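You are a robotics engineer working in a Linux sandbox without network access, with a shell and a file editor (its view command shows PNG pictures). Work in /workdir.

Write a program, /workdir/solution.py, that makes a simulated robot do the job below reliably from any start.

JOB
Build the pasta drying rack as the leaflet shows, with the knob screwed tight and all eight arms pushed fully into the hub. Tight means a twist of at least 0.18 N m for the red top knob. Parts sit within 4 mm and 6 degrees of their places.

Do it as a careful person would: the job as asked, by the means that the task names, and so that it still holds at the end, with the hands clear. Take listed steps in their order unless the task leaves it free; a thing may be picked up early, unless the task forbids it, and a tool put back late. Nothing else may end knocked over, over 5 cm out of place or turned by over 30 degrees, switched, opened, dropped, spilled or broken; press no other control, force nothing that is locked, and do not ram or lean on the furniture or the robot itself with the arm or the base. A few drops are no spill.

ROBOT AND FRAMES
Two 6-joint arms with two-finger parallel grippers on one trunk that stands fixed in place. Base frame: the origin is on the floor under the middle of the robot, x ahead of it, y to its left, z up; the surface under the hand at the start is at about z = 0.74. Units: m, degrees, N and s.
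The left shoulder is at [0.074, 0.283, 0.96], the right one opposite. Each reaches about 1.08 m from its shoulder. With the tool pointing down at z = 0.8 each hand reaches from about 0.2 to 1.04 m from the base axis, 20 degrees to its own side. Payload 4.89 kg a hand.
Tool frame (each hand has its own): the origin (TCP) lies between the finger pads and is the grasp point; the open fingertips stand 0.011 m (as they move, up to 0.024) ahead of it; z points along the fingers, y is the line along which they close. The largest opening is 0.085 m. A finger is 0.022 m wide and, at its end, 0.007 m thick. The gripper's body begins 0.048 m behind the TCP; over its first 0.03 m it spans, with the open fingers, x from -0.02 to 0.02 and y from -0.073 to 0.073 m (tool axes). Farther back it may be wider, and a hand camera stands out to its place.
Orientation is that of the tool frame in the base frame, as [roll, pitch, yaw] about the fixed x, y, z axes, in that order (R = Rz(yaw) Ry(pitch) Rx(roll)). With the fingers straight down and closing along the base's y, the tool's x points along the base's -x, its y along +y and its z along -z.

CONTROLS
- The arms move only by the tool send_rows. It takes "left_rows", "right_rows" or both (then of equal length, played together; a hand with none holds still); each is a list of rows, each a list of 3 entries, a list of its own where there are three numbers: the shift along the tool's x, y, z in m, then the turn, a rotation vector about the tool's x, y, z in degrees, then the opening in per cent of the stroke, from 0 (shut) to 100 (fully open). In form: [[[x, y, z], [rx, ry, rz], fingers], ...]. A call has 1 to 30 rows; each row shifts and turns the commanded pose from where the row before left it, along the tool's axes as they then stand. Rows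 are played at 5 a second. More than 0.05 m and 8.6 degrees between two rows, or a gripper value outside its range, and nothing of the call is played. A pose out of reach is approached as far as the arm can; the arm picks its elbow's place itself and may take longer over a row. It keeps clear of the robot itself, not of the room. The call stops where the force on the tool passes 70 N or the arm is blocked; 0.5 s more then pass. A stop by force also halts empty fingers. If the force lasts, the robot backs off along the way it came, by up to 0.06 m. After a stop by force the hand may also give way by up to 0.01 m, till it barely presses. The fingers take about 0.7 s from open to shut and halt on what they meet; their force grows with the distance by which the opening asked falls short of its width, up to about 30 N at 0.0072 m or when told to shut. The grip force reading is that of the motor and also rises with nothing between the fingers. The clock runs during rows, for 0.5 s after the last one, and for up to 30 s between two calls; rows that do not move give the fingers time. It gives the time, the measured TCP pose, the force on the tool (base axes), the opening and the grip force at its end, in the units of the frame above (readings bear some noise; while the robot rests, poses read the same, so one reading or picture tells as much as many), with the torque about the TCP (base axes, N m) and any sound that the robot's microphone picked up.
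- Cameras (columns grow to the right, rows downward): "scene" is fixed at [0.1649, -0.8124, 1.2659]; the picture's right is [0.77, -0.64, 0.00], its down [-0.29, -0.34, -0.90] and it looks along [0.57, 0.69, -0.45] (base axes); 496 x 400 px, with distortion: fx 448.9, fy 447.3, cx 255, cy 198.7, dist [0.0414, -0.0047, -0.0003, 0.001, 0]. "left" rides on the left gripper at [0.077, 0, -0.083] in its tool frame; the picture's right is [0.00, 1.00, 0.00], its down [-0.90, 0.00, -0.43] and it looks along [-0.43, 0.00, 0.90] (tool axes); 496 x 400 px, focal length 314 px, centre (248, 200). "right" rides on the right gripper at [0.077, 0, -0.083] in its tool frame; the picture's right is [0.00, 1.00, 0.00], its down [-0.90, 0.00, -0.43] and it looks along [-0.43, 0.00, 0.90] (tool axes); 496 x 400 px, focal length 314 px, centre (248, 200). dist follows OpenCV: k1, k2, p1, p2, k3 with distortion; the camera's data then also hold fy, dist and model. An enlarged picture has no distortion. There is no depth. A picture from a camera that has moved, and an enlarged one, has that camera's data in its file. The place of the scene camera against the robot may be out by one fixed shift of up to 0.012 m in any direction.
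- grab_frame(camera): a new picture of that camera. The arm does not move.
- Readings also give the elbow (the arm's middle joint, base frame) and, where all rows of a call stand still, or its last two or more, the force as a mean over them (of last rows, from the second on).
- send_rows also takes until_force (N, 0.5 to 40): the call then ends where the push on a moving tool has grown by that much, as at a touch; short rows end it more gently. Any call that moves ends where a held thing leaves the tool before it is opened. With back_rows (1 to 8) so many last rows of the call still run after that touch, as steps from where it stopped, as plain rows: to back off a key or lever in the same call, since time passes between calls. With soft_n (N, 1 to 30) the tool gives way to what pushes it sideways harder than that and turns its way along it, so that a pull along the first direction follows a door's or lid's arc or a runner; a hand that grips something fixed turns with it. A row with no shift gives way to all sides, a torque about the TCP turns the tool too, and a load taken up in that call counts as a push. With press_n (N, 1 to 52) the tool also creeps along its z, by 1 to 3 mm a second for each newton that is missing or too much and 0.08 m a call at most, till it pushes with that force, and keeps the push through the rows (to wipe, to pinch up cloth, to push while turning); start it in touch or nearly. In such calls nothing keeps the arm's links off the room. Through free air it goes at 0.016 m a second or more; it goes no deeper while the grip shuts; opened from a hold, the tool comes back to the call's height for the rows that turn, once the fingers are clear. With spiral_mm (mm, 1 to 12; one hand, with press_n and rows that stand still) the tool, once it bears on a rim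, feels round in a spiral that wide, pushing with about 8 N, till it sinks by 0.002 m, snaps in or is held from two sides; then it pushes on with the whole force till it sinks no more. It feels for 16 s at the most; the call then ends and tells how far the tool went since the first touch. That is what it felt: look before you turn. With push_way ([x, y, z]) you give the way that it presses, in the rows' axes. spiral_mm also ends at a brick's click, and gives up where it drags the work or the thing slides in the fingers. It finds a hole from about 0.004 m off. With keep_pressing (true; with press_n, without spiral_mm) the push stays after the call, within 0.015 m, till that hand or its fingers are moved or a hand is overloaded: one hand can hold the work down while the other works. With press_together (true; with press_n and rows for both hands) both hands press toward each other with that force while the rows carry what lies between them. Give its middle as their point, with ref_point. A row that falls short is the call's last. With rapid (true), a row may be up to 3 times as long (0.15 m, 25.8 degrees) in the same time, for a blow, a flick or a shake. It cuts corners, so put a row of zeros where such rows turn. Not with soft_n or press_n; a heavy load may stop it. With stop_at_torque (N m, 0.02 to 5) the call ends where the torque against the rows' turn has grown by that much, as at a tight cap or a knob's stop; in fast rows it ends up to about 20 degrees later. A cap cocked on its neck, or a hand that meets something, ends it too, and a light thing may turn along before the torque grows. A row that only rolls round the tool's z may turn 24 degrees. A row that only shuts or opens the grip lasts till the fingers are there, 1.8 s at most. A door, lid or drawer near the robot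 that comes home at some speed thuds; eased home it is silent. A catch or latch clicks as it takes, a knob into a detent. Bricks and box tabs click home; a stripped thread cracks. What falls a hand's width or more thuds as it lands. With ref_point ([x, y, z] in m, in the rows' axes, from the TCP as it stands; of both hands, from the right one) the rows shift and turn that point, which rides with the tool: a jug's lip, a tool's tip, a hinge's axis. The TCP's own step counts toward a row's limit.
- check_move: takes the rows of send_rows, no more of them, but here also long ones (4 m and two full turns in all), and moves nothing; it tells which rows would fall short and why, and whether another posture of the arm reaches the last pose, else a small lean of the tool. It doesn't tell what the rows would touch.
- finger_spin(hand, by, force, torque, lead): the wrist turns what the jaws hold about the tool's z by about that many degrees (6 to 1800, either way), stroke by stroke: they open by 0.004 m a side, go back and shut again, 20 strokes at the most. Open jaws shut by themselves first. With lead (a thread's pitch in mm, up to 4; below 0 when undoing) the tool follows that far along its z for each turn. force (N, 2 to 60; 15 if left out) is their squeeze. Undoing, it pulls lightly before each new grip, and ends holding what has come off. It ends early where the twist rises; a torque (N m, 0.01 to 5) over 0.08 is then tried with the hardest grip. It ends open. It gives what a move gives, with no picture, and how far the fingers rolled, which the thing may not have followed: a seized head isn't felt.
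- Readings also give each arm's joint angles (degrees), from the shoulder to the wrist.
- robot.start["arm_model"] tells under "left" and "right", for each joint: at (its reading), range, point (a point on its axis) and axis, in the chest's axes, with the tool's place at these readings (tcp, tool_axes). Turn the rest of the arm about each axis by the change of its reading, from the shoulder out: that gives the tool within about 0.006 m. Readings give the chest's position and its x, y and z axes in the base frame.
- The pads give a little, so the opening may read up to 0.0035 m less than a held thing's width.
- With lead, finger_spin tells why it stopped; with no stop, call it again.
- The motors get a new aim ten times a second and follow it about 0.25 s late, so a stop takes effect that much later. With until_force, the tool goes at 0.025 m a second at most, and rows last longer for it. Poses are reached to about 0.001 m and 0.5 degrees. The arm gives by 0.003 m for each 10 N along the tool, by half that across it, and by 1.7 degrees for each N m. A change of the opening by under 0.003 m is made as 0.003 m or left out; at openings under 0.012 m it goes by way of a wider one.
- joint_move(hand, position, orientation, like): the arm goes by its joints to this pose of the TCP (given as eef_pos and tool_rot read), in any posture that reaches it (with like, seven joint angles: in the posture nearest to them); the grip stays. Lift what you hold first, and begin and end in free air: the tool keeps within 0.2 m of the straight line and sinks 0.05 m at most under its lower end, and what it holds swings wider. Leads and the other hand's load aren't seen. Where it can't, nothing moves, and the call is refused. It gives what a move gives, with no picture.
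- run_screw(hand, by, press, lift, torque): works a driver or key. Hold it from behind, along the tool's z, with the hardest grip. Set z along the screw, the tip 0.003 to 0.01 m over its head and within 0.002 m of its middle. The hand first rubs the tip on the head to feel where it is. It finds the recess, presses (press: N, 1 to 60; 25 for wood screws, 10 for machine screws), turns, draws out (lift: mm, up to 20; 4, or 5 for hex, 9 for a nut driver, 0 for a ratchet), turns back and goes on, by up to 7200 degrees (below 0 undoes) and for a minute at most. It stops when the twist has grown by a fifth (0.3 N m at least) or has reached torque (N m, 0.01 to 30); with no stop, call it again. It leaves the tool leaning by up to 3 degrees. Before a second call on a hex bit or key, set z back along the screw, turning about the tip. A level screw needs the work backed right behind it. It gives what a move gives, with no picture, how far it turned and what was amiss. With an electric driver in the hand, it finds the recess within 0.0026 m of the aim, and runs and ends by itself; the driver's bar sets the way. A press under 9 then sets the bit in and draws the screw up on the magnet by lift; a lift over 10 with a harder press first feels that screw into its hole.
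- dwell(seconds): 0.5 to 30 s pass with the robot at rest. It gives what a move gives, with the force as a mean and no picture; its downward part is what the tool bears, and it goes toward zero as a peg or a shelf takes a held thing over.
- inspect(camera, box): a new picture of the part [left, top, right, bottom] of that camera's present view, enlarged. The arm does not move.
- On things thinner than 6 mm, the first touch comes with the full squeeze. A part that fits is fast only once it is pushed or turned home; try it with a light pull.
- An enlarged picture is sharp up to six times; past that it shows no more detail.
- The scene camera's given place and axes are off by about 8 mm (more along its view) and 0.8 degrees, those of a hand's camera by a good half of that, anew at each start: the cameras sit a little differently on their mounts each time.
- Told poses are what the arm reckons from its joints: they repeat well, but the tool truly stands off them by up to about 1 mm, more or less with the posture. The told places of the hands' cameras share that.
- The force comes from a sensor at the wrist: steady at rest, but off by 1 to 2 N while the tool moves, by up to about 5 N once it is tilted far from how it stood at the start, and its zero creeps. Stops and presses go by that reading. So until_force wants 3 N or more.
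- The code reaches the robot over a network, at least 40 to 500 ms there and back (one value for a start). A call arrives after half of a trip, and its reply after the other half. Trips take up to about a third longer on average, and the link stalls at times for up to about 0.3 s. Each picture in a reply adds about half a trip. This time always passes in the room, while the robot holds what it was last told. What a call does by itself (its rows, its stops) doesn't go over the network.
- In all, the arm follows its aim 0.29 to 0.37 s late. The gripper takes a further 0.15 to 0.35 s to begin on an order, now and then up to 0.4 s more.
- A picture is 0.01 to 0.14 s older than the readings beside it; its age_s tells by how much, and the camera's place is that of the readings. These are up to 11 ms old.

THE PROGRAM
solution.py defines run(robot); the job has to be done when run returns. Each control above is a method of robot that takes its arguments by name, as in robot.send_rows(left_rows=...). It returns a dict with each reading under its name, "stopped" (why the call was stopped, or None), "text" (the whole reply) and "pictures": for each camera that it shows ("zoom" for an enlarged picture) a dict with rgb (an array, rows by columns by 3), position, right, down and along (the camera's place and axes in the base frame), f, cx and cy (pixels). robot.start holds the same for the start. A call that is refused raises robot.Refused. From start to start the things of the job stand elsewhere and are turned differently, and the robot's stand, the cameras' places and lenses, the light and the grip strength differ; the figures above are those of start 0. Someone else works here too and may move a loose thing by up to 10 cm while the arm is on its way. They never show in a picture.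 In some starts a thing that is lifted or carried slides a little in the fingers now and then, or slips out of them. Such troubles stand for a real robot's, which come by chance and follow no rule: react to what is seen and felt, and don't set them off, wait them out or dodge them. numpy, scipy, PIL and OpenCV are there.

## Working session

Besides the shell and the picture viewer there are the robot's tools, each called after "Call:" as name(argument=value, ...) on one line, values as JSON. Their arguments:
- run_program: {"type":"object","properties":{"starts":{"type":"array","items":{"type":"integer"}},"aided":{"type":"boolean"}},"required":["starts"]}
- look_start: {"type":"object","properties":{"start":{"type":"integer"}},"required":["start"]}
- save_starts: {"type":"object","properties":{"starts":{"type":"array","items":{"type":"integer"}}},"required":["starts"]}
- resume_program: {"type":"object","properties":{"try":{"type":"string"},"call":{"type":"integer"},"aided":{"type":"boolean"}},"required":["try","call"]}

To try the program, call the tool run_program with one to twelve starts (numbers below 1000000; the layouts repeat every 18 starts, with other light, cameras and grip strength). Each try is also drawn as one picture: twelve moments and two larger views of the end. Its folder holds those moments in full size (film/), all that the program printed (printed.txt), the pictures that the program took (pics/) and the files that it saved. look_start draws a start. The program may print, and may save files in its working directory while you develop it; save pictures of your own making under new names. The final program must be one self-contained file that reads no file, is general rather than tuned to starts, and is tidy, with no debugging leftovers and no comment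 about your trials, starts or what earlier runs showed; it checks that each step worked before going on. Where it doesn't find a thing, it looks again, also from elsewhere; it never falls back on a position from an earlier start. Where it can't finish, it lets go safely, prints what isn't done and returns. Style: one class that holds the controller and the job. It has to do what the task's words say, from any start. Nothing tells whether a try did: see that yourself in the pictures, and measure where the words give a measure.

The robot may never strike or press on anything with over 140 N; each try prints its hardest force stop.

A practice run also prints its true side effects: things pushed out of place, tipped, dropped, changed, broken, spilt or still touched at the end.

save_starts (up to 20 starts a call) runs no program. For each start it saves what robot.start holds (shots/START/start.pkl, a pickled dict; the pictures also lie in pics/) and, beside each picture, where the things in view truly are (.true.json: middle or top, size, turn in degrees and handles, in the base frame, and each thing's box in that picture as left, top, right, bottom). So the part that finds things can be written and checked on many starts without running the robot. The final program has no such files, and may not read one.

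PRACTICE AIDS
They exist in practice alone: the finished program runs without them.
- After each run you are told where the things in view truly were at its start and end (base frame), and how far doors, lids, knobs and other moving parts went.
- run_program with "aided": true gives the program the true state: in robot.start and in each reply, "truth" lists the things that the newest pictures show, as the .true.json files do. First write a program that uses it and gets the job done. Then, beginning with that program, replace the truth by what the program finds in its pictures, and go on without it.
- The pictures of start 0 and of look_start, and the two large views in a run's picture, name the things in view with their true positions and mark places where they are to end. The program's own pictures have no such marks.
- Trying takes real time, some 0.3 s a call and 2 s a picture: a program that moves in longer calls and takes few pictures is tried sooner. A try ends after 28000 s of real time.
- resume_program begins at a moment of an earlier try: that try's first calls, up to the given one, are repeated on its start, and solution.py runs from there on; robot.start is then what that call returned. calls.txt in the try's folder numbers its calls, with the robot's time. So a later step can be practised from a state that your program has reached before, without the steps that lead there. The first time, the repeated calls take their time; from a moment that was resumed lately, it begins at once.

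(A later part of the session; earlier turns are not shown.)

```bash
cd /workdir && ls src dev && wc -l src/* && cat src/a_geometry.py src/b_shapes.py
```

```text
dev:
C0.npy
base0.py
base1.py
cal0.py
e1.py
e2.py
e3.py
e4.py
full.py
geo0.py
geo1.py
harness.py
kin.py
lib.py
mk.sh
mock.py
mockall.sh
mont.py
ortho0.py
sum.py
t_search.py
tools.py
vis0.py
x1.py
x2.py
x3.py
x4.py
x5.py
x6.py
x7.py
x8.py
x9.py

src:
a_geometry.py
b_shapes.py
c_robot.py
d_vision.py
e_search.py
e_take.py
f_controller.py
g_job.py
   75 src/a_geometry.py
  133 src/b_shapes.py
  147 src/c_robot.py
  187 src/d_vision.py
  202 src/e_search.py
  108 src/e_take.py
  489 src/f_controller.py
  435 src/g_job.py
 1776 total
"""Builds the pasta drying rack: feet, post, hub, collar, knob and eight arms."""
from functools import cache
from itertools import chain, product
from types import SimpleNamespace as Record

import cv2
import numpy as np
from numpy.linalg import inv as inverse
from scipy import ndimage
from scipy.spatial import ConvexHull, cKDTree
from scipy.spatial.transform import Rotation

X, Y, Z = np.eye(3)


# ---------------------------------------------------------------- poses (4 x 4 matrices)

def pose(place=(0, 0, 0), axes=np.eye(3)):
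    out = np.eye(4)
    out[:3, :3], out[:3, 3] = axes, place
    return out


def shift(*vector):
    return pose(np.ravel(vector))


def turn(axis, degrees):
    return pose(axes=Rotation.from_rotvec(np.radians(degrees) * np.asarray(axis)).as_matrix())


def twist(vector):
    """The pose of a shift (m) and a rotation vector (radians)."""
    return pose(vector[:3], cv2.Rodrigues(np.asarray(vector[3:], float))[0])


def apply(frame, points):
    return np.asarray(points) @ frame[:3, :3].T + frame[:3, 3]


def length(vectors):
    return np.linalg.norm(vectors, axis=-1)


def unit(vector):
    return np.asarray(vector) / max(length(vector), 1e-12)


def heading(vector):
    return np.degrees(np.arctan2(vector[1], vector[0]))


def angle(a, b):
    return np.degrees(np.arccos(np.clip(unit(a) @ unit(b), -1, 1)))


def rotation_vector(start, end):
    """The turn from one pose to another, in degrees about the axes of the first."""
    return Rotation.from_matrix(start[:3, :3].T @ end[:3, :3]).as_rotvec(degrees=True)


def swing(start, end):
    """The least turn that takes one direction to another."""
    return turn(unit(np.cross(start, end)), angle(start, end))


def about(centre, motion):
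    return shift(centre) @ motion @ shift(-np.asarray(centre))


def tool_down(place, yaw=0.0, tilt=0.0):
    """A tool pose with the fingers down; a positive tilt swings them to the camera's side."""
    return shift(place) @ turn(Z, yaw) @ turn(Y, 180 + tilt)


# ---------------------------------------------------------------- the parts

FOOT_HEIGHT, POST_BODY, HUB_HEIGHT, COLLAR_HEIGHT = 0.028, 0.200, 0.028, 0.012
THREAD_LENGTH, THREAD_PITCH_MM = 0.0073, 1.25
HUB_RADIUS, HOLE_DEPTH, ARM_LENGTH = 0.029, 0.016, 0.140


def ring(radius, z, corners=32):
    around = (np.arange(corners) + 0.5) * 2 * np.pi / corners
    return np.c_[radius * np.cos(around), radius * np.sin(around), np.full(corners, z)] / 1000


def polygon(width, z, corners):
    return ring(width / 2 / np.cos(np.pi / corners), z, corners)


def turned(*profile):
    """A convex solid turned about z, from (z, radius) pairs in mm."""
    return np.vstack([ring(radius, z) for z, radius in profile])


def prism(corners, *profile):
    """A convex prism along z, from (z, width across the flats) pairs in mm."""
    return np.vstack([polygon(width, z, corners) for z, width in profile])


def plank(*profile):
    """A convex piece of a foot, from (x, z) pairs in mm."""
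    return np.array([(x, y, z) for x, z in profile for y in (-18, 18)]) / 1000


def cuboid(low, high):
    return np.array(list(product(*zip(low, high)))) / 1000


def solid(corners, colour):
    planes = np.unique(ConvexHull(corners).equations.round(6), axis=0)
    return Record(corners=corners, planes=planes, colour=colour, middle=corners.mean(0),
                  radius=length(corners - corners.mean(0)).max())


def shape(pieces, rims=(), middle=0.0, spacing=0.003):
    """Convex solids and hole rims with their colours, the middle, and points on the surface."""
    solids, skin = [solid(*piece) for piece in pieces], []
    for each in solids:
        low, high = each.corners.min(0) - 0.002, each.corners.max(0) + 0.002
        grid = np.stack(np.meshgrid(*map(np.arange, low, high, [spacing] * 3)), -1).reshape(-1, 3)
        outside = grid @ each.planes[:, :3].T + each.planes[:, 3]
        gap, face = outside.max(1), outside.argmax(1)
        near = abs(gap) < 0.6 * spacing
        skin.append(grid[near] - gap[near, None] * each.planes[face[near], :3])
    return Record(solids=solids, rims=rims, middle=middle * Z, skin=np.vstack(skin))


def foot(notch_up):
    outer = [(110, 0), (110, 16.4), (70.7, 28)]
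    if notch_up:
        half = plank((18.2, 0), *outer, (19.6, 28), (18.2, 26.6))
    else:
        half = plank((18.2, 1.4), (19.6, 0), *outer, (18.2, 28))
    low = 0 if notch_up else 14
    bridge = plank((-18.2, low), (18.2, low), (18.2, low + 14), (-18.2, low + 14))
    rims = [(polygon(16.3, low + 14, 4), Z, "wood"), (polygon(16.3, low, 4), -Z, "wood")]
    return shape([(half, "wood"), (half * (-1, 1, 1), "wood"), (bridge, "wood")], rims, 0.014)


SHAPES = {
    "lower foot": foot(notch_up=True),
    "upper foot": foot(notch_up=False),
    "post": shape([(prism(4, (-26.7, 12.6), (-24.8, 16), (0, 16)), "wood"),
                   (turned((0, 17), (9, 17), (20, 12)), "wood"),
                   (turned((20, 12), (29.3, 14.6), (39.7, 12)), "wood"),
                   (turned((39.7, 12), (174.5, 12)), "wood"),
                   (turned((174.5, 12), (187.6, 17), (200, 17)), "wood"),
                   (prism(4, (200, 12), (223.7, 12), (226.2, 8)), "wood"),
                   (turned((226.2, 3.8), (252, 3.8)), "steel")], middle=0.105),
    "hub": shape([(prism(8, (0, 58), (28, 58)), "red")],
                 [(polygon(12.35, 28, 4), Z, "red"), (polygon(12.35, 0, 4), -Z, "red")], 0.014),
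    "collar": shape([(turned((0, 16.6), (0.4, 17), (11.6, 17), (12, 16.6)), "wood")],
                    [(ring(4.4, 12), Z, "wood"), (ring(4.4, 0), -Z, "wood")], 0.006),
    "knob": shape([(turned((0, 12), (3.7, 12)), "red"),
                   (turned((3.7, 12), (6.9, 16), (22.7, 16), (28.8, 12), (30.3, 4)), "red")],
                  [(ring(4, 0), -Z, "red")], 0.015),
    "arm": shape([(turned((0, 3.7), (2.1, 5), (125, 5)), "wood"),
                  (turned((125, 5), (128, 7.4), (132, 8), (136, 7.4), (140, 4)), "red")], middle=0.070),
    "tray": shape([(cuboid((-130, -40, 0), (130, 40, 4)), "wood"),
                   (cuboid((-130, -40, 4), (130, -30, 20)), "wood"),
                   (cuboid((-130, 30, 4), (130, 40, 20)), "wood")], middle=0.010),
    "block": shape([(prism(4, (0, 60), (30, 60)), "wood")], middle=0.015),
}

# Where each part sits in the frame of the lower foot.
SEATS = {
    "lower foot": pose(),
    "upper foot": turn(Z, 90),
    "post": shift(FOOT_HEIGHT * Z),
    "hub": shift((FOOT_HEIGHT + POST_BODY) * Z),
    "collar": shift((FOOT_HEIGHT + POST_BODY + HUB_HEIGHT) * Z),
    "knob": shift((FOOT_HEIGHT + POST_BODY + HUB_HEIGHT + COLLAR_HEIGHT) * Z),
}


def arm_seat(hole):
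    """Where an arm sits in the frame of the lower foot; its z runs from its tip to its ball."""
    return SEATS["hub"] @ turn(Z, 45 * hole) @ shift(HUB_RADIUS - HOLE_DEPTH, 0, HUB_HEIGHT / 2) @ turn(Y, 90)


def joined(placed):
    """One shape out of (kind, pose) pairs."""
    placed = [(SHAPES[kind], at) for kind, at in placed]
    return Record(
        solids=[solid(apply(at, s.corners), s.colour) for each, at in placed for s in each.solids],
        rims=[(apply(at, rim), at[:3, :3] @ out, colour) for each, at in placed for rim, out, colour in each.rims],
        middle=apply(placed[0][1], placed[0][0].middle),
        skin=np.vstack([apply(at, each.skin) for each, at in placed]))


def part(kind, at):
    return Record(kind=kind, shape=SHAPES[kind], at=at)


def middle(thing):
    return apply(thing.at, thing.shape.middle)


def skin(thing):
    return apply(thing.at, thing.shape.skin)


def without(things, *left_out):
    return [thing for thing in things if not any(thing is each for each in left_out)]
```

```bash
cd /workdir && cat src/c_robot.py src/d_vision.py
```

```text
# ---------------------------------------------------------------- the robot's arms

STROKE = 0.085
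CAMERA_TILT = 25.45
MOUNT = shift(0.077, 0, -0.0825) @ turn(Y, -CAMERA_TILT) @ turn(Z, 90)
SHOULDER = np.array([0.06, -0.42, 0.96])
UPPER_ARM, FOREARM, ELBOW_OFFSET, WRIST_OFFSET, WRIST_LINK, HAND_LINK = 0.425, 0.392, 0.007, 0.127, 0.1, 0.242
JOINT_LOW = np.array([-100, -60, 22, -62, 22, -172])
JOINT_HIGH = np.array([100, 100, 155, 268, 158, 172])
MIRROR = {"right": np.eye(4), "left": np.diag([1.0, -1, 1, 1])}
OTHER = {"right": "left", "left": "right"}


def linkage(joints):
    """The right arm's tool pose, and its links as (from, to, radius), at these joint angles."""
    pan, lift, elbow, pitch, swing, roll = np.radians(joints)
    ahead = np.array([np.cos(pan), np.sin(pan), 0])
    side = np.array([-ahead[1], ahead[0], 0])
    bend = SHOULDER + ELBOW_OFFSET * side + UPPER_ARM * (np.sin(lift) * ahead + np.cos(lift) * Z)
    first = bend + FOREARM * (np.sin(lift + elbow) * ahead + np.cos(lift + elbow) * Z)
    second = first + WRIST_OFFSET * side
    slope = lift + elbow - pitch
    link = np.cos(slope) * ahead - np.sin(slope) * Z
    third = second + WRIST_LINK * link
    z = np.cos(swing) * side - np.sin(swing) * (np.cos(slope) * Z + np.sin(slope) * ahead)
    x = -np.cos(roll) * link - np.sin(roll) * np.cross(z, link)
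    links = [(bend - 0.01 * side, bend + 0.13 * side, 0.065), (bend, first, 0.05), (first - 0.02 * side, second, 0.05),
             (second - 0.02 * link, third + 0.01 * link, 0.048), (third - 0.02 * z, third + 0.09 * z, 0.045)]
    return pose(third + HAND_LINK * z, np.c_[x, np.cross(z, x), z]), links


def tool_at(hand, joints):
    return MIRROR[hand] @ linkage(joints)[0] @ MIRROR[hand]


def links_at(hand, joints):
    return [(apply(MIRROR[hand], a), apply(MIRROR[hand], b), radius) for a, b, radius in linkage(joints)[1]]


def joints_for(hand, tool, margin=0.0):
    """The joint angles for a tool pose, or None where it is out of comfortable reach."""
    tool = MIRROR[hand] @ tool @ MIRROR[hand]
    x, z = tool[:3, 0], tool[:3, 2]
    third = tool[:3, 3] - HAND_LINK * z - SHOULDER
    reach = np.hypot(third[0], third[1])
    if reach < 0.2:
        return None
    pan = np.arctan2(third[1], third[0]) - np.arcsin((ELBOW_OFFSET + WRIST_OFFSET) / reach)
    ahead = np.array([np.cos(pan), np.sin(pan), 0])
    swing = np.arccos(np.clip(z[1] * ahead[0] - z[0] * ahead[1], -1, 1))
    slope = np.arctan2(-z @ ahead, -z[2])
    link = np.cos(slope) * ahead - np.sin(slope) * Z
    first = third - WRIST_LINK * link
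    out, up = first @ ahead, first[2]
    bent = (out ** 2 + up ** 2 - UPPER_ARM ** 2 - FOREARM ** 2) / (2 * UPPER_ARM * FOREARM)
    if abs(bent) > 1:
        return None
    elbow = np.arccos(bent)
    lift = np.arctan2(out, up) - np.arctan2(FOREARM * np.sin(elbow), UPPER_ARM + FOREARM * bent)
    roll = np.arctan2(-x @ np.cross(z, link), -x @ link)
    joints = np.degrees([pan, lift, elbow, lift + elbow - slope, swing, roll])
    joints[3] = (joints[3] + 76) % 360 - 76
    return joints if (joints > JOINT_LOW + margin).all() and (joints < JOINT_HIGH - margin).all() else None


def fingertip(opening):
    """How far the fingertips stand ahead of the TCP."""
    return np.sqrt(0.0573 ** 2 - (opening / 2 - 0.0055) ** 2) - 0.0327


def hand_boxes(opening):
    """The hand as (low, high) boxes in the tool frame, for its half with y > 0."""
    pad, tip = opening / 2, fingertip(opening)
    return np.array([[(-0.011, pad, tip - 0.014), (0.011, pad + 0.008, tip)],
                     [(-0.011, pad, tip - 0.040), (0.011, pad + 0.014, tip - 0.014)],
                     [(-0.018, max(pad - 0.004, 0), -0.05), (0.018, pad + 0.026, tip - 0.040)],
                     [(-0.020, 0, -0.11), (0.020, 0.072, -0.048)],
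                     [(-0.056, 0, -0.16), (0.040, 0.040, -0.083)],
                     [(0.030, 0, -0.12), (0.102, 0.016, -0.079)]])


def hand_shape(opening):
    """What of the hand can hide something from a camera."""
    return Record(solids=[solid(cuboid((low[0] - 1, 500 * opening, low[2] - 1), high + 1) * (1, side, 1), "hand")
                          for low, high in 1000 * hand_boxes(opening)[:3] for side in (1, -1)])


def hand_heights(tool, opening):
    """The lowest point of each of the hand's boxes."""
    boxes, up = hand_boxes(opening), tool[2, :3]
    return tool[2, 3] + (boxes[..., ::2] * up[::2]).min(1).sum(1) - boxes[:, 1, 1] * abs(up[1])


def hand_gaps(tool, opening, points):
    """The distance of each point from the hand."""
    local = apply(inverse(tool), points)
    local[:, 1] = abs(local[:, 1])
    boxes = hand_boxes(opening)[:, :, None]
    beyond = np.maximum(boxes[:, 0] - local, local - boxes[:, 1])
    return (length(np.maximum(beyond, 0)) + np.minimum(beyond.max(2), 0)).min(0)


def link_balls(hand, joints):
    """The forearm and wrist as centres and radii of balls."""
    balls = [(centre, radius) for a, b, radius in links_at(hand, joints)
             for centre in np.linspace(a, b, int(length(b - a) / 0.035) + 2)]
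    return np.array([b[0] for b in balls]), np.array([b[1] for b in balls])


def straight(start, end, step=0.045, degrees=8.0):
    """Poses along a straight line, without the first one."""
    spin = rotation_vector(start, end)
    count = int(max(length(end[:3, 3] - start[:3, 3]) / step, length(spin) / degrees)) + 1
    return [shift((end[:3, 3] - start[:3, 3]) * share) @ start @ turn(spin, share)
            for share in np.arange(1, count + 1) / count]


def by_joints(hand, start, end):
    """Poses along an even turn of all joints, without the first one."""
    count = int(abs(end - start).max() / 8) + 1
    while True:
        poses = [tool_at(hand, joints) for joints in np.linspace(start, end, count + 1)]
        worst = max(max(length(b[:3, 3] - a[:3, 3]) / 0.046, length(rotation_vector(a, b)) / 8.2)
                    for a, b in zip(poses, poses[1:]))
        if worst <= 1:
            return poses[1:]
        count = int(count * worst) + 1


def arm_points(hand, tool, opening):
    """Points on the surface of a hand and its arm."""
    boxes = [np.stack(np.meshgrid(*[np.linspace(a, b, int((b - a) / 0.008) + 2) for a, b in box.T]), -1).reshape(-1, 3)
             for box in hand_boxes(opening)]
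    points = [apply(tool, np.vstack(boxes) * (1, side, 1)) for side in (1, -1)]
    joints = joints_for(hand, tool, -15)
    if joints is not None:
        ways = np.array([unit(way) for way in product((-1, 0, 1), repeat=3)])
        points += [centre + radius * ways for centre, radius in zip(*link_balls(hand, joints))]
    return np.vstack(points)


def looking_at(target, distance, yaw=0.0, tilt=0.0):
    """The tool pose whose camera has the target a little above the middle of its picture."""
    camera = tool_down((0, 0, 0), yaw, tilt) @ MOUNT
    return tool_down(target - apply(camera, distance * unit([0, -0.15, 1])), yaw, tilt)


# ---------------------------------------------------------------- measuring in pictures

TABLE_COLOUR = np.array([72.0, 95.0, 80.0])


def colour_gain(rgb):
    """Factors that take out a camera's brightness and colour cast, judged by the green table."""
    smooth = cv2.GaussianBlur(rgb, (0, 0), 2).astype(np.float32).reshape(-1, 3)
    red, green, blue = smooth.T
    greenness = (2 * green - 1.5 * red - 0.5 * blue) / (smooth.sum(1) + 30)
    return TABLE_COLOUR / np.median(smooth[greenness > 0.6 * np.percentile(greenness, 90)], axis=0)


def colour_signals(rgb):
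    red, green, blue = np.moveaxis(rgb, -1, 0)
    return {"red": red - 1.5 * green + 0.5 * blue, "wood": np.minimum(red - blue, 2 * (green - blue))}


def make_view(picture, gain, mount_error, opening):
    """A hand camera's picture, ready for measuring."""
    axes = Rotation.from_matrix(np.c_[picture["right"], picture["down"], picture["along"]]).as_matrix()
    told = pose(picture["position"], axes)
    rgb = cv2.GaussianBlur((picture["rgb"] * gain).astype(np.float32), (0, 0), 0.7)
    tool = told @ inverse(MOUNT)
    return Record(rgb=rgb, signals=colour_signals(rgb), at=told @ mount_error, tool=tool, opening=opening,
                  focus=picture["f"], centre=np.array([picture["cx"], picture["cy"]]),
                  size=np.array(rgb.shape[1::-1]), cover=[Record(shape=hand_shape(opening), at=tool)])


def project(view, points):
    local = (points - view.at[:3, 3]) @ view.at[:3, :3]
    return local[..., :2] / np.maximum(local[..., 2:], 0.01) * view.focus + view.centre


def sample(image, pixels):
    pixels = (pixels - 0.5).astype(np.float32)
    return cv2.remap(image, pixels[..., 0], pixels[..., 1], cv2.INTER_LINEAR, borderMode=cv2.BORDER_REPLICATE)


def in_picture(view, pixels, border=3):
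    return ((pixels > border) & (pixels < view.size - border)).all(-1)


def hidden(eye, points, things):
    """Which points one of the things hides from the eye."""
    covered = np.zeros(len(points), bool)
    for thing in things:
        back = inverse(thing.at)
        start = apply(back, eye)
        rays = apply(back, points) - start
        span = length(rays)
        rays = rays / span[:, None]
        for each in thing.shape.solids:
            along = rays @ (each.middle - start)
            near = ~covered & (along ** 2 > length(each.middle - start) ** 2 - each.radius ** 2)
            if near.any():
                rate = rays[near] @ each.planes[:, :3].T + 1e-12
                crossing = -(each.planes[:, :3] @ start + each.planes[:, 3] + 0.0003) / rate
                enters = np.where(rate < 0, crossing, 0).max(1)
                leaves = np.where(rate > 0, crossing, 9).min(1)
                covered[near] = (enters < leaves) & (enters < span[near] - 0.002)
    return covered


def outline(thing, view, cover, step=3.0):
    """The visible edges of a thing: points in its frame, their outward normals in the picture, and colours."""
    eye = apply(inverse(thing.at), view.at[:3, 3])
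    hulls = []
    for each in thing.shape.solids:
        pixels = project(view, apply(thing.at, each.corners))
        if (pixels.max(0) > 0).all() and (pixels.min(0) < view.size).all():
            order = cv2.convexHull(pixels.astype(np.float32), returnPoints=False)[:, 0]
            hulls.append((each.corners[order], pixels[order], each.colour, 1))
    rims = [(rim, project(view, apply(thing.at, rim)), colour, -1) for rim, out, colour in thing.shape.rims
            if angle(out, eye - rim.mean(0)) < 72]
    points, normals, red = [np.zeros((0, 3))], [np.zeros((0, 2))], [np.zeros(0, bool)]
    for corners, pixels, colour, outward in hulls + rims:
        if colour == "steel":
            continue
        sides = np.roll(pixels, -1, 0) - pixels
        spans = length(sides) + 1e-9
        ends = np.r_[0, np.cumsum(spans)]
        marks = np.arange(step / 2, ends[-1], step)
        side = np.searchsorted(ends, marks) - 1
        share = ((marks - ends[side]) / spans[side])[:, None]
        found = corners[side] + (np.roll(corners, -1, 0) - corners)[side] * share
        winding = np.sign((pixels[:, 0] * sides[:, 1] - pixels[:, 1] * sides[:, 0]).sum())
        normal = outward * winding * sides[side, ::-1] * (1, -1) / spans[side, None]
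        beside = project(view, apply(thing.at, found)) + 1.5 * normal
        keep = in_picture(view, beside, 4)
        for _, other, other_colour, _ in hulls if outward > 0 else ():
            if other is not pixels and other_colour == colour:
                edges, offsets = np.roll(other, -1, 0) - other, beside[:, None] - other
                keep &= (edges[:, 0] * offsets[..., 1] < edges[:, 1] * offsets[..., 0]).any(1)
        points.append(found[keep])
        normals.append(normal[keep])
        red.append(np.full(keep.sum(), colour == "red"))
    points, normals, red = map(np.concatenate, (points, normals, red))
    seen = ~hidden(view.at[:3, 3], apply(thing.at, points), [thing, *cover, *view.cover])
    return points[seen], normals[seen], red[seen]


def find_edges(view, pixels, normals, red, reach):
    """How far along each normal the part's colour ends, and whether it does so clearly."""
    steps = np.arange(-int(reach) - 4, int(reach) + 5)
    lines = pixels[:, None] + normals[:, None] * steps[:, None]
    signal = np.where(red[:, None], sample(view.signals["red"], lines), sample(view.signals["wood"], lines))
    fall, steps = signal[:, :-2] - signal[:, 2:], steps[1:-1]
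    best = (fall * np.exp(-0.5 * (steps / (reach + 1)) ** 2))[:, 2:-2].argmax(1) + 2
    around = np.take_along_axis(fall, best[:, None] + np.arange(-2, 3), 1)
    weights = np.maximum(around - 0.3 * around[:, 2:3], 0) + 1e-9
    inside = np.take_along_axis(signal, best[:, None] - 1, 1)[:, 0]
    return steps[best] + weights @ np.arange(-2, 3) / weights.sum(1), (around[:, 2] > 5) & (inside > 8)


def freedom(pivot, millimetres, degrees):
    """How far a thing may be off its assumed pose, along and about the axes of a pivot."""
    return pivot, np.r_[np.broadcast_to(millimetres, 3) / 1000, np.radians(np.broadcast_to(degrees, 3))]


def fit(movable, views, reaches, cover=(), adrift=(), drift=(1e-6, 1e-6)):
    """Moves things, given as (thing, freedom), until their outlines lie on the edges in the views.

    Each thing gets `match`, the share of its visible outline that lies on an edge, `seen`, the number of
    outline points, and `doubt`, the covariance about its pivot. The views that are adrift move too, all
    alike, by about the drift (mm, degrees), and that correction is returned.
    """
    spreads = np.concatenate([spread for _, (_, spread) in movable] + [freedom(None, *drift)[1]])
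    guesses, cameras = [thing.at for thing, _ in movable], [view.at for view in adrift]
    change = np.zeros(len(spreads))
    for reach in reaches:
        marks = []
        for (index, (thing, _)), view in product(enumerate(movable), views):
            others = [other for other, _ in movable if other is not thing]
            points, normals, red = outline(thing, view, [*others, *cover])
            if len(points):
                pixels = project(view, apply(thing.at, points))
                scale = view.focus / length(apply(thing.at, points.mean(0)) - view.at[:3, 3])
                offsets, clear = find_edges(view, pixels, normals, red, max(reach * scale, 1.5))
                marks.append(Record(index=index, view=view, points=points[clear], normals=normals[clear],
                                    edges=(pixels + normals * offsets[:, None])[clear], count=len(points),
                                    loose=max(0.4 * reach * scale, 0.6), near=max(0.0006 * scale, 1.0)))
        for _ in range(4):
            stiffness, pull = np.diag(spreads ** -2), -change / spreads ** 2
            for mark in marks:
                thing, (pivot, _) = movable[mark.index]
                places = apply(thing.at, mark.points)
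                local = apply(inverse(mark.view.at), places)
                mark.misses = ((project(mark.view, places) - mark.edges) * mark.normals).sum(1)
                slope = np.c_[mark.normals, -(mark.normals * local[:, :2]).sum(1) / local[:, 2]]
                slope *= mark.view.focus / local[:, 2:]
                turned_slope = slope @ mark.view.at[:3, :3].T @ pivot[:3, :3]
                rates = np.c_[turned_slope, np.cross(apply(inverse(pivot), places), turned_slope),
                              -np.c_[slope, np.cross(local, slope)] * any(mark.view is view for view in adrift)]
                weighted = rates.T / (1 + (mark.misses / mark.loose) ** 2) ** 2 / (2 * mark.loose) ** 2
                columns = np.r_[6 * mark.index:6 * mark.index + 6, -6:0]
                stiffness[np.ix_(columns, columns)] += weighted @ rates
                pull[columns] -= weighted @ mark.misses
            change += np.linalg.solve(stiffness, pull)
            for (thing, (pivot, _)), guess, own in zip(movable, guesses, change.reshape(-1, 6)):
                thing.at = pivot @ twist(own) @ inverse(pivot) @ guess
            for view, camera in zip(adrift, cameras):
                view.at = camera @ twist(change[-6:])
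    doubt = np.linalg.inv(stiffness)
    for index, (thing, _) in enumerate(movable):
        own = [mark for mark in marks if mark.index == index]
        thing.seen = sum(mark.count for mark in own)
        thing.match = sum((abs(mark.misses) < mark.near).sum() for mark in own) / max(thing.seen, 1)
        thing.doubt = doubt[6 * index:6 * index + 6, 6 * index:6 * index + 6]
    return twist(change[-6:])


def locate(movable, views, cover=(), adrift=()):
    """Fits things that should be near their assumed poses; where they match badly, also from farther off."""
    things = [thing for thing, _ in movable]
    guesses, results = [(each, each.at) for each in (*things, *adrift)], []
    for reaches in ((0.005, 0.003), (0.016, 0.011, 0.007, 0.005, 0.003)):
        for each, at in guesses:
            each.at = at
        fit(movable, views, (*reaches, 0.0015, 0.0008, 0.0004), cover, adrift, drift=(1.2, 0.1))
        results.append([dict(vars(thing)) for thing in things])
        if all(thing.match > 0.75 for thing in things):
            break
    for thing, best in zip(things, max(results, key=lambda result: sum(each["match"] for each in result))):
        vars(thing).update(best)
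```

```bash
cd /workdir && cat src/e_search.py src/e_take.py
```

```text
# ---------------------------------------------------------------- finding things on the table

CELL = 0.003
GRID = np.stack(np.meshgrid(np.arange(0.25, 1.3, CELL), np.arange(-0.95, 0.85, CELL), indexing="ij"), -1)
LEAFLET_WIDTH, LEAFLET_DEPTH, LEAFLET_HEIGHT = 0.42, 0.193, 0.265
KIT = {"lower foot": 1, "upper foot": 1, "post": 1, "hub": 1, "collar": 1, "knob": 1, "arm": 8}
FEET = ("lower foot", "upper foot")
UPRIGHT, LYING = pose(), turn(Y, 90)

# The ways that each kind can rest, with the headings to try; larger kinds come first.
RESTS = {
    "tray": [(UPRIGHT, range(0, 180, 5))],
    "post": [(LYING, range(0, 360, 5))],
    "lower foot": [(UPRIGHT, range(0, 180, 5))],
    "upper foot": [(UPRIGHT, range(0, 180, 5))],
    "hub": [(UPRIGHT, range(0, 45, 15))],
    "block": [(UPRIGHT, range(0, 90, 15))],
    "knob": [(UPRIGHT, [0])],
    "arm": [(turn(Y, 88.7), range(0, 360, 5))],
    "collar": [(UPRIGHT, [0])],
}


def resting(kind, rest):
    """The pose of a part that rests on the plane z = 0, with its middle over the origin."""
    centred = rest @ shift(-SHAPES[kind].middle)
    return shift(-apply(centred, SHAPES[kind].skin)[:, 2].min() * Z) @ centred


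@cache
def stencils(kind, way, yaw):
    """For each colour of a resting part, a filter that is positive on it and negative around it."""
    at = turn(Z, yaw) @ resting(kind, RESTS[kind][way][0])
    half = int(length(apply(at, SHAPES[kind].skin)[:, :2]).max() / CELL) + 5
    areas = {}
    for each in SHAPES[kind].solids:
        area = areas.setdefault(each.colour, np.zeros((8 * half + 4,) * 2, np.uint8))
        corners = (apply(at, each.corners)[:, 1::-1] / CELL + half) * 4 + 2
        cv2.fillConvexPoly(area, cv2.convexHull(corners.astype(np.int32)), 1)
    areas = {colour: area.reshape(2 * half + 1, 4, -1, 4).mean((1, 3)) for colour, area in areas.items()}
    beside = ndimage.distance_transform_edt(sum(areas.values()) < 0.3) > 1
    rings = {colour: beside & (ndimage.distance_transform_edt(area < 0.3) < 3.5) for colour, area in areas.items()}
    return {colour: (area / area.sum() - 0.8 * rings[colour] / rings[colour].sum()).astype(np.float32)
            for colour, area in areas.items() if colour != "steel"}


def from_above(view, height):
    """The picture laid onto the grid at a height; black where the camera does not see that place."""
    rgb = view.rgb.copy()
    for each in view.cover[0].shape.solids:
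        cv2.fillConvexPoly(rgb, cv2.convexHull(project(view, apply(view.tool, each.corners)).astype(np.int32)), 0)
    pixels = project(view, np.dstack([GRID, np.full(GRID.shape[:2], height)]))
    return sample(rgb, pixels) * in_picture(view, pixels, 1)[..., None]


def largest_patch(mask):
    labels, count = ndimage.label(mask)
    return labels == 1 + np.bincount(labels.ravel(), minlength=2)[1:].argmax()


def find_table(views, height):
    """The table top: its height, and for each grid cell how far that lies inside its edge."""
    green = np.zeros(GRID.shape[:2], bool)
    for view in views:
        r, g, b = np.moveaxis(from_above(view, height), -1, 0)
        green |= (g > 1.17 * r) & (g > 1.1 * b) & (g > 45)
    patch = cv2.morphologyEx(ndimage.binary_closing(green).astype(np.uint8), cv2.MORPH_OPEN, np.ones((19, 19)))
    top = np.zeros(patch.shape, np.uint8)
    cv2.fillConvexPoly(top, cv2.convexHull(np.argwhere(patch)[:, ::-1].astype(np.int32)), 1)
    inside = (ndimage.distance_transform_edt(top) - ndimage.distance_transform_edt(1 - top)) * CELL
    return Record(height=height, inside=inside)


def cells(points):
    index = np.rint((np.asarray(points)[..., :2] - GRID[0, 0]) / CELL).astype(int)
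    return tuple(np.moveaxis(np.clip(index, 0, np.array(GRID.shape[:2]) - 1), -1, 0))


def find_leaflet(views, table):
    """The leaflet, which stands like a tent, from its lower front edge; None where there is none."""
    white = np.zeros(GRID.shape[:2], bool)
    for view in views:
        r, g, b = np.moveaxis(from_above(view, table.height), -1, 0)
        white |= (r > 110) & (b > 0.85 * r) & (g < 1.13 * r)
    white = ndimage.binary_opening(white & (table.inside > 0.02), iterations=2)
    patch = largest_patch(ndimage.binary_closing(white, iterations=4))
    columns = np.flatnonzero(patch.any(0))
    if len(columns) * CELL < LEAFLET_WIDTH / 2:
        return None
    front = GRID[patch.argmax(0)[columns], columns]
    yaws = np.arange(-40, 40, 0.5)
    depths = front @ np.array([np.cos(np.radians(yaws)), np.sin(np.radians(yaws))])
    edge = np.percentile(depths, 10, axis=0)
    best = (abs(depths - edge) < 0.006).sum(0).argmax()
    ends = front[depths[:, best] < edge[best] + 0.04][[0, -1]]
    sideways = apply(turn(Z, -yaws[best]), [*ends.mean(0), 0])[1]
    tent = np.array([(x, y, z) for x, z in ((0, 0), (LEAFLET_DEPTH / 2, LEAFLET_HEIGHT), (LEAFLET_DEPTH, 0))
                     for y in (-LEAFLET_WIDTH / 2, LEAFLET_WIDTH / 2)])
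    return Record(kind="leaflet", shape=shape([(tent, "paper")], spacing=0.008),
                  at=turn(Z, yaws[best]) @ shift(edge[best], sideways, table.height))


def candidates(kind, maps, table):
    """Resting poses at which the colour maps look like this kind, the best first."""
    found = []
    for (corner, colours), (way, (rest, yaws)) in product(maps, enumerate(RESTS[kind])):
        scores = np.array([np.min([cv2.filter2D(colours[colour], -1, stencil, borderType=cv2.BORDER_CONSTANT)
                                   for colour, stencil in stencils(kind, way, yaw).items()], axis=0) for yaw in yaws])
        best = scores.max(0)
        for row, column in np.argwhere((best > 0.2) & (best == ndimage.maximum_filter(best, 7))):
            at = shift(*GRID[corner[0] + row, corner[1] + column], table.height)
            found.append((best[row, column],
                          at @ turn(Z, yaws[scores[:, row, column].argmax()]) @ resting(kind, rest)))
    return sorted(found, key=lambda each: -each[0])


def lying_freedom(thing, millimetres=6, degrees=5, least_rise=0):
    """The freedom of a loose thing, which may also lean on another one if it is long."""
    axis = thing.at[:3, 2] if thing.kind in ("arm", "post") else thing.at[:3, 0]
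    rise, roll, lean = {"arm": (8, 0.01, 6), "post": (5, 20, 3)}.get(thing.kind, (1.5, 0.5, 0.5))
    return freedom(shift(middle(thing)) @ turn(Z, heading(axis)),
                   (millimetres, millimetres, max(rise, least_rise)), (roll, lean, degrees))


def footprint(things):
    covered = np.zeros(GRID.shape[:2], bool)
    for thing in things:
        covered[cells(skin(thing))] = True
    return cv2.dilate(covered.astype(np.uint8), np.ones((2, 2))) > 0


def overlap(thing, others):
    """The share of a thing that lies on or under others, seen from above; small things may lie in the tray."""
    ignored = ("leaflet", "tray") if thing.kind in ("arm", "knob", "hub") else ("leaflet",)
    return footprint([other for other in others if other.kind not in ignored])[cells(skin(thing))].mean()


def best_reading(guess, views, cover, least_rise=0):
    """Fits a loose thing, trying also the poses and kinds that look almost the same."""
    readings = [part(guess.kind, guess.at)]
    fit([(readings[0], lying_freedom(guess, least_rise=least_rise))], views, (0.008, 0.005, 0.003, 0.0015), cover)
    if readings[0].match < 0.3:
        return readings[0]
    rolls = {"hub": (0, 45), "post": (0, 22.5, 45, 67.5)}.get(guess.kind, [0])
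    readings = [part(kind, readings[0].at @ turn(Z, roll))
                for kind, roll in product(FEET if guess.kind in FEET else [guess.kind], rolls)]
    for each in readings:
        fit([(each, lying_freedom(each, least_rise=least_rise))], views, (0.005, 0.002, 0.001, 0.0005), cover)
    best = max(readings, key=lambda each: each.match)
    best.notch_up = readings[0].match - readings[-1].match
    return best


def colour_maps(views, table, known=()):
    """For each view, how red and how wooden the table looks in front of the leaflet."""
    free = table.inside > -0.03
    for thing in known:
        if thing.kind == "leaflet":
            local = apply(inverse(thing.at), np.dstack([GRID, np.zeros(free.shape)]))
            free &= (local[..., 0] < 0.005) | (abs(local[..., 1]) > LEAFLET_WIDTH / 2 + local[..., 0] / 4)
    maps = []
    for view in views:
        rgb = from_above(view, table.height + 0.012) * free[..., None]
        for window in ndimage.find_objects(rgb.any(2).astype(int)):
            signals = colour_signals(rgb[window])
            maps.append(((window[0].start, window[1].start),
                         {"wood": np.clip(signals["wood"] / 70, 0, 1), "red": np.clip(signals["red"] / 45, 0, 1)}))
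    return maps


def foot_places(views, table):
    """Poses at which the lower foot of a standing rack could be."""
    for _, at in candidates("lower foot", colour_maps(views, table), table)[:8]:
        yield from (at @ turn(Z, yaw) for yaw in range(0, 360, 90))


def search(views, table, wanted, known=(), least_rise=0):
    """Looks for so many things of each kind, apart from the known ones."""
    maps, found = colour_maps(views, table, known), []
    for kind in RESTS:
        kinds = [each for each in (FEET if kind in FEET else [kind]) for _ in range(wanted.get(each, 0))]
        if not kinds or kind == FEET[1]:
            continue
        tried, chosen = [], []
        for score, at in candidates(kind, maps, table):
            sure = [other for other in tried if other.match > 0.8]
            if len(tried) >= 10 + 3 * len(kinds) or len(sure) >= len(kinds) and score < 0.5:
                break
            if overlap(part(kind, at), [*known, *found, *sure]) < 0.7:
                tried.append(best_reading(part(kind, at), views, [*known, *found], least_rise))
                tried[-1].score = score
        for thing in sorted(tried, key=lambda each: -each.match - each.score / 2):
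            good = thing.match > (0.55 if kind in KIT else 0.35) and thing.seen > 8
            if good and len(chosen) < len(kinds) and overlap(thing, [*known, *found, *chosen]) < 0.7:
                chosen.append(thing)
        if kind in FEET and len(chosen) == len(kinds) == 2:
            for thing, own in zip(sorted(chosen, key=lambda each: -each.notch_up), FEET):
                thing.kind, thing.shape = own, SHAPES[own]
        found += chosen
    return found


# ---------------------------------------------------------------- ways to take a part

LOOK_BACK = 0.11

# Where a lying round part can be taken: (place along its axis, width, cost).
STATIONS = {
    "post": [(z / 1000, 0.024, abs(z - 85) / 60) for z in (60, 85, 110, 135, 158)],
    "arm": [(z / 1000, 0.010, abs(z - 80) / 40) for z in (35, 50, 65, 73, 80, 90, 100)],
    "hub": [(0.014, 0.058, 0)],
    "collar": [(0.006, 0.034, 0)],
    "knob": [(0.015, 0.032, 0)],
}


def upright(thing):
    return abs(thing.at[2, 2]) > 0.7


def pinches(thing):
    """The places where the fingers can close on a thing: (point, direction, width, cost)."""
    axes = thing.at[:3, :3]
    if thing.kind in FEET:
        return [(apply(thing.at, (x / 1000, 0, 0.014)), axes[:, 1], 0.036, abs(abs(x) - 36) / 40)
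                for x in (-75, -55, -36, 36, 55, 75)]
    if upright(thing):
        z, width, _ = (0.198, 0.034, 0) if thing.kind == "post" else STATIONS[thing.kind][0]
        return [(apply(thing.at, z * Z), axes @ turn(Z, yaw)[:3, 0], width, 0)
                for yaw in range(0, 180, 45 if thing.kind == "hub" else 15)]
    return [(apply(thing.at, z * Z), unit(np.cross(Z, axes[:, 2])), width, cost)
            for z, width, cost in STATIONS[thing.kind]]


def grips(thing, table_height, tilts, leans=(0,)):
    """Tool poses for taking a thing from above: tilted about the line of closing, leaning about a lying axis."""
    deepest = {"arm": 0.008, "post": 0.012, "collar": 0.0035, "knob": 0.009, "hub": 0.005}.get(thing.kind, 0.007)
    found = []
    for (point, closing, width, cost), side, tilt, lean in product(pinches(thing), (1, -1), tilts, leans):
        up = Z
        if not upright(thing):
            closing = apply(turn(thing.at[:3, 2], lean), closing)
            up = np.cross(thing.at[:3, 2], closing)
            up = up * np.sign(up[2])
        elif lean:
            continue
        y = side * unit(closing - (closing @ up) * up)
        depth = min(deepest, point[2] - table_height - 0.001 - abs(y[2]) * (width / 2 + 0.011))
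        if depth < 0.0015:
            continue
        corner = np.array([-0.011 * np.clip(tilt / 15, -1, 1), 0, fingertip(width)])
        turned_down = pose(point - depth * up, np.c_[np.cross(y, up), y, up]) @ turn(Y, 180 + tilt)
        spare = (0.011 - abs(corner[0])) * abs(np.sin(np.radians(tilt)))
        found.append(Record(tool=shift(spare * up) @ turned_down @ shift(-corner), width=width, tilt=tilt,
                            lean=lean, point=point, cost=cost + abs(tilt) / 40 + abs(lean) / 4))
    return found


def fit_for_work(thing, grip):
    """Whether a part can go from this grip straight to its seat."""
    toward_camera = thing.at[:3, 2] @ grip.tool[:3, 0]
    station = apply(inverse(thing.at), grip.point)[2]
    if thing.kind == "arm":
        return toward_camera > 0 and 0.07 < station < 0.095
    if thing.kind == "post" and not upright(thing):
        return toward_camera < 0 and station < 0.12
    return thing.at[2, 2] > 0.7


def laid_down(thing, grip):
    """The pose over the origin in which a held part is put down; one that has toppled gets a quarter turn."""
    at = pose(axes=thing.at[:3, :3])
    if thing.kind in ("hub", "collar", "knob") and at[2, 2] < 0.7:
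        at = turn(grip.tool[:3, 1], -90 * np.sign(grip.tilt)) @ at
    axis = at[:3, 2]
    level = unit(axis * (1, 1, 0)) + (0.023 * Z if thing.kind == "arm" else 0)
    return resting(thing.kind, swing(axis, np.sign(axis[2]) * Z if abs(axis[2]) > 0.7 else level) @ at)


def lies_on(upper, lower):
    """Whether one thing lies on another."""
    above, below = skin(upper), skin(lower)
    if above[:, 2].max() < below[:, 2].max() - 0.012 or length(middle(upper) - middle(lower)) > 0.3:
        return False
    over = cKDTree(below[:, :2]).query(above[:, :2], distance_upper_bound=0.002)[0] < 1
    under = cKDTree(above[:, :2]).query(below[:, :2], distance_upper_bound=0.002)[0] < 1
    return over.sum() > 5 and above[over, 2].mean() > below[under, 2].mean() + 0.004


def room_around(things):
    """For each grid cell, how far it is from the nearest of the things."""
    return ndimage.distance_transform_edt(~footprint(things)) * CELL


def free_spots(thing, flat, room, near):
    """Poses where a part can lie, given its pose over the origin: roomy ones near a point first."""
    places = GRID[::6, ::6][(room[::6, ::6] > 0.02) & (GRID[::6, ::6, 0] < 0.9)]
    found = []
    for yaw in range(-180, 180, 20):
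        at = turn(Z, yaw) @ flat
        gaps = room[cells(places[:, None] + apply(at, thing.shape.skin[::25])[:, :2])].min(1)
        costs = 0.08 * length(places - near[:2]) - np.minimum(gaps, 0.04) + abs(yaw) / 40000
        costs[gaps < 0.012] = np.inf
        while np.isfinite(costs).any():
            best = costs.argmin()
            found.append((costs[best], shift(*places[best], near[2]) @ at))
            costs[length(places - places[best]) < 0.06] = np.inf
    return [at for _, at in sorted(found, key=lambda each: each[0])]
```

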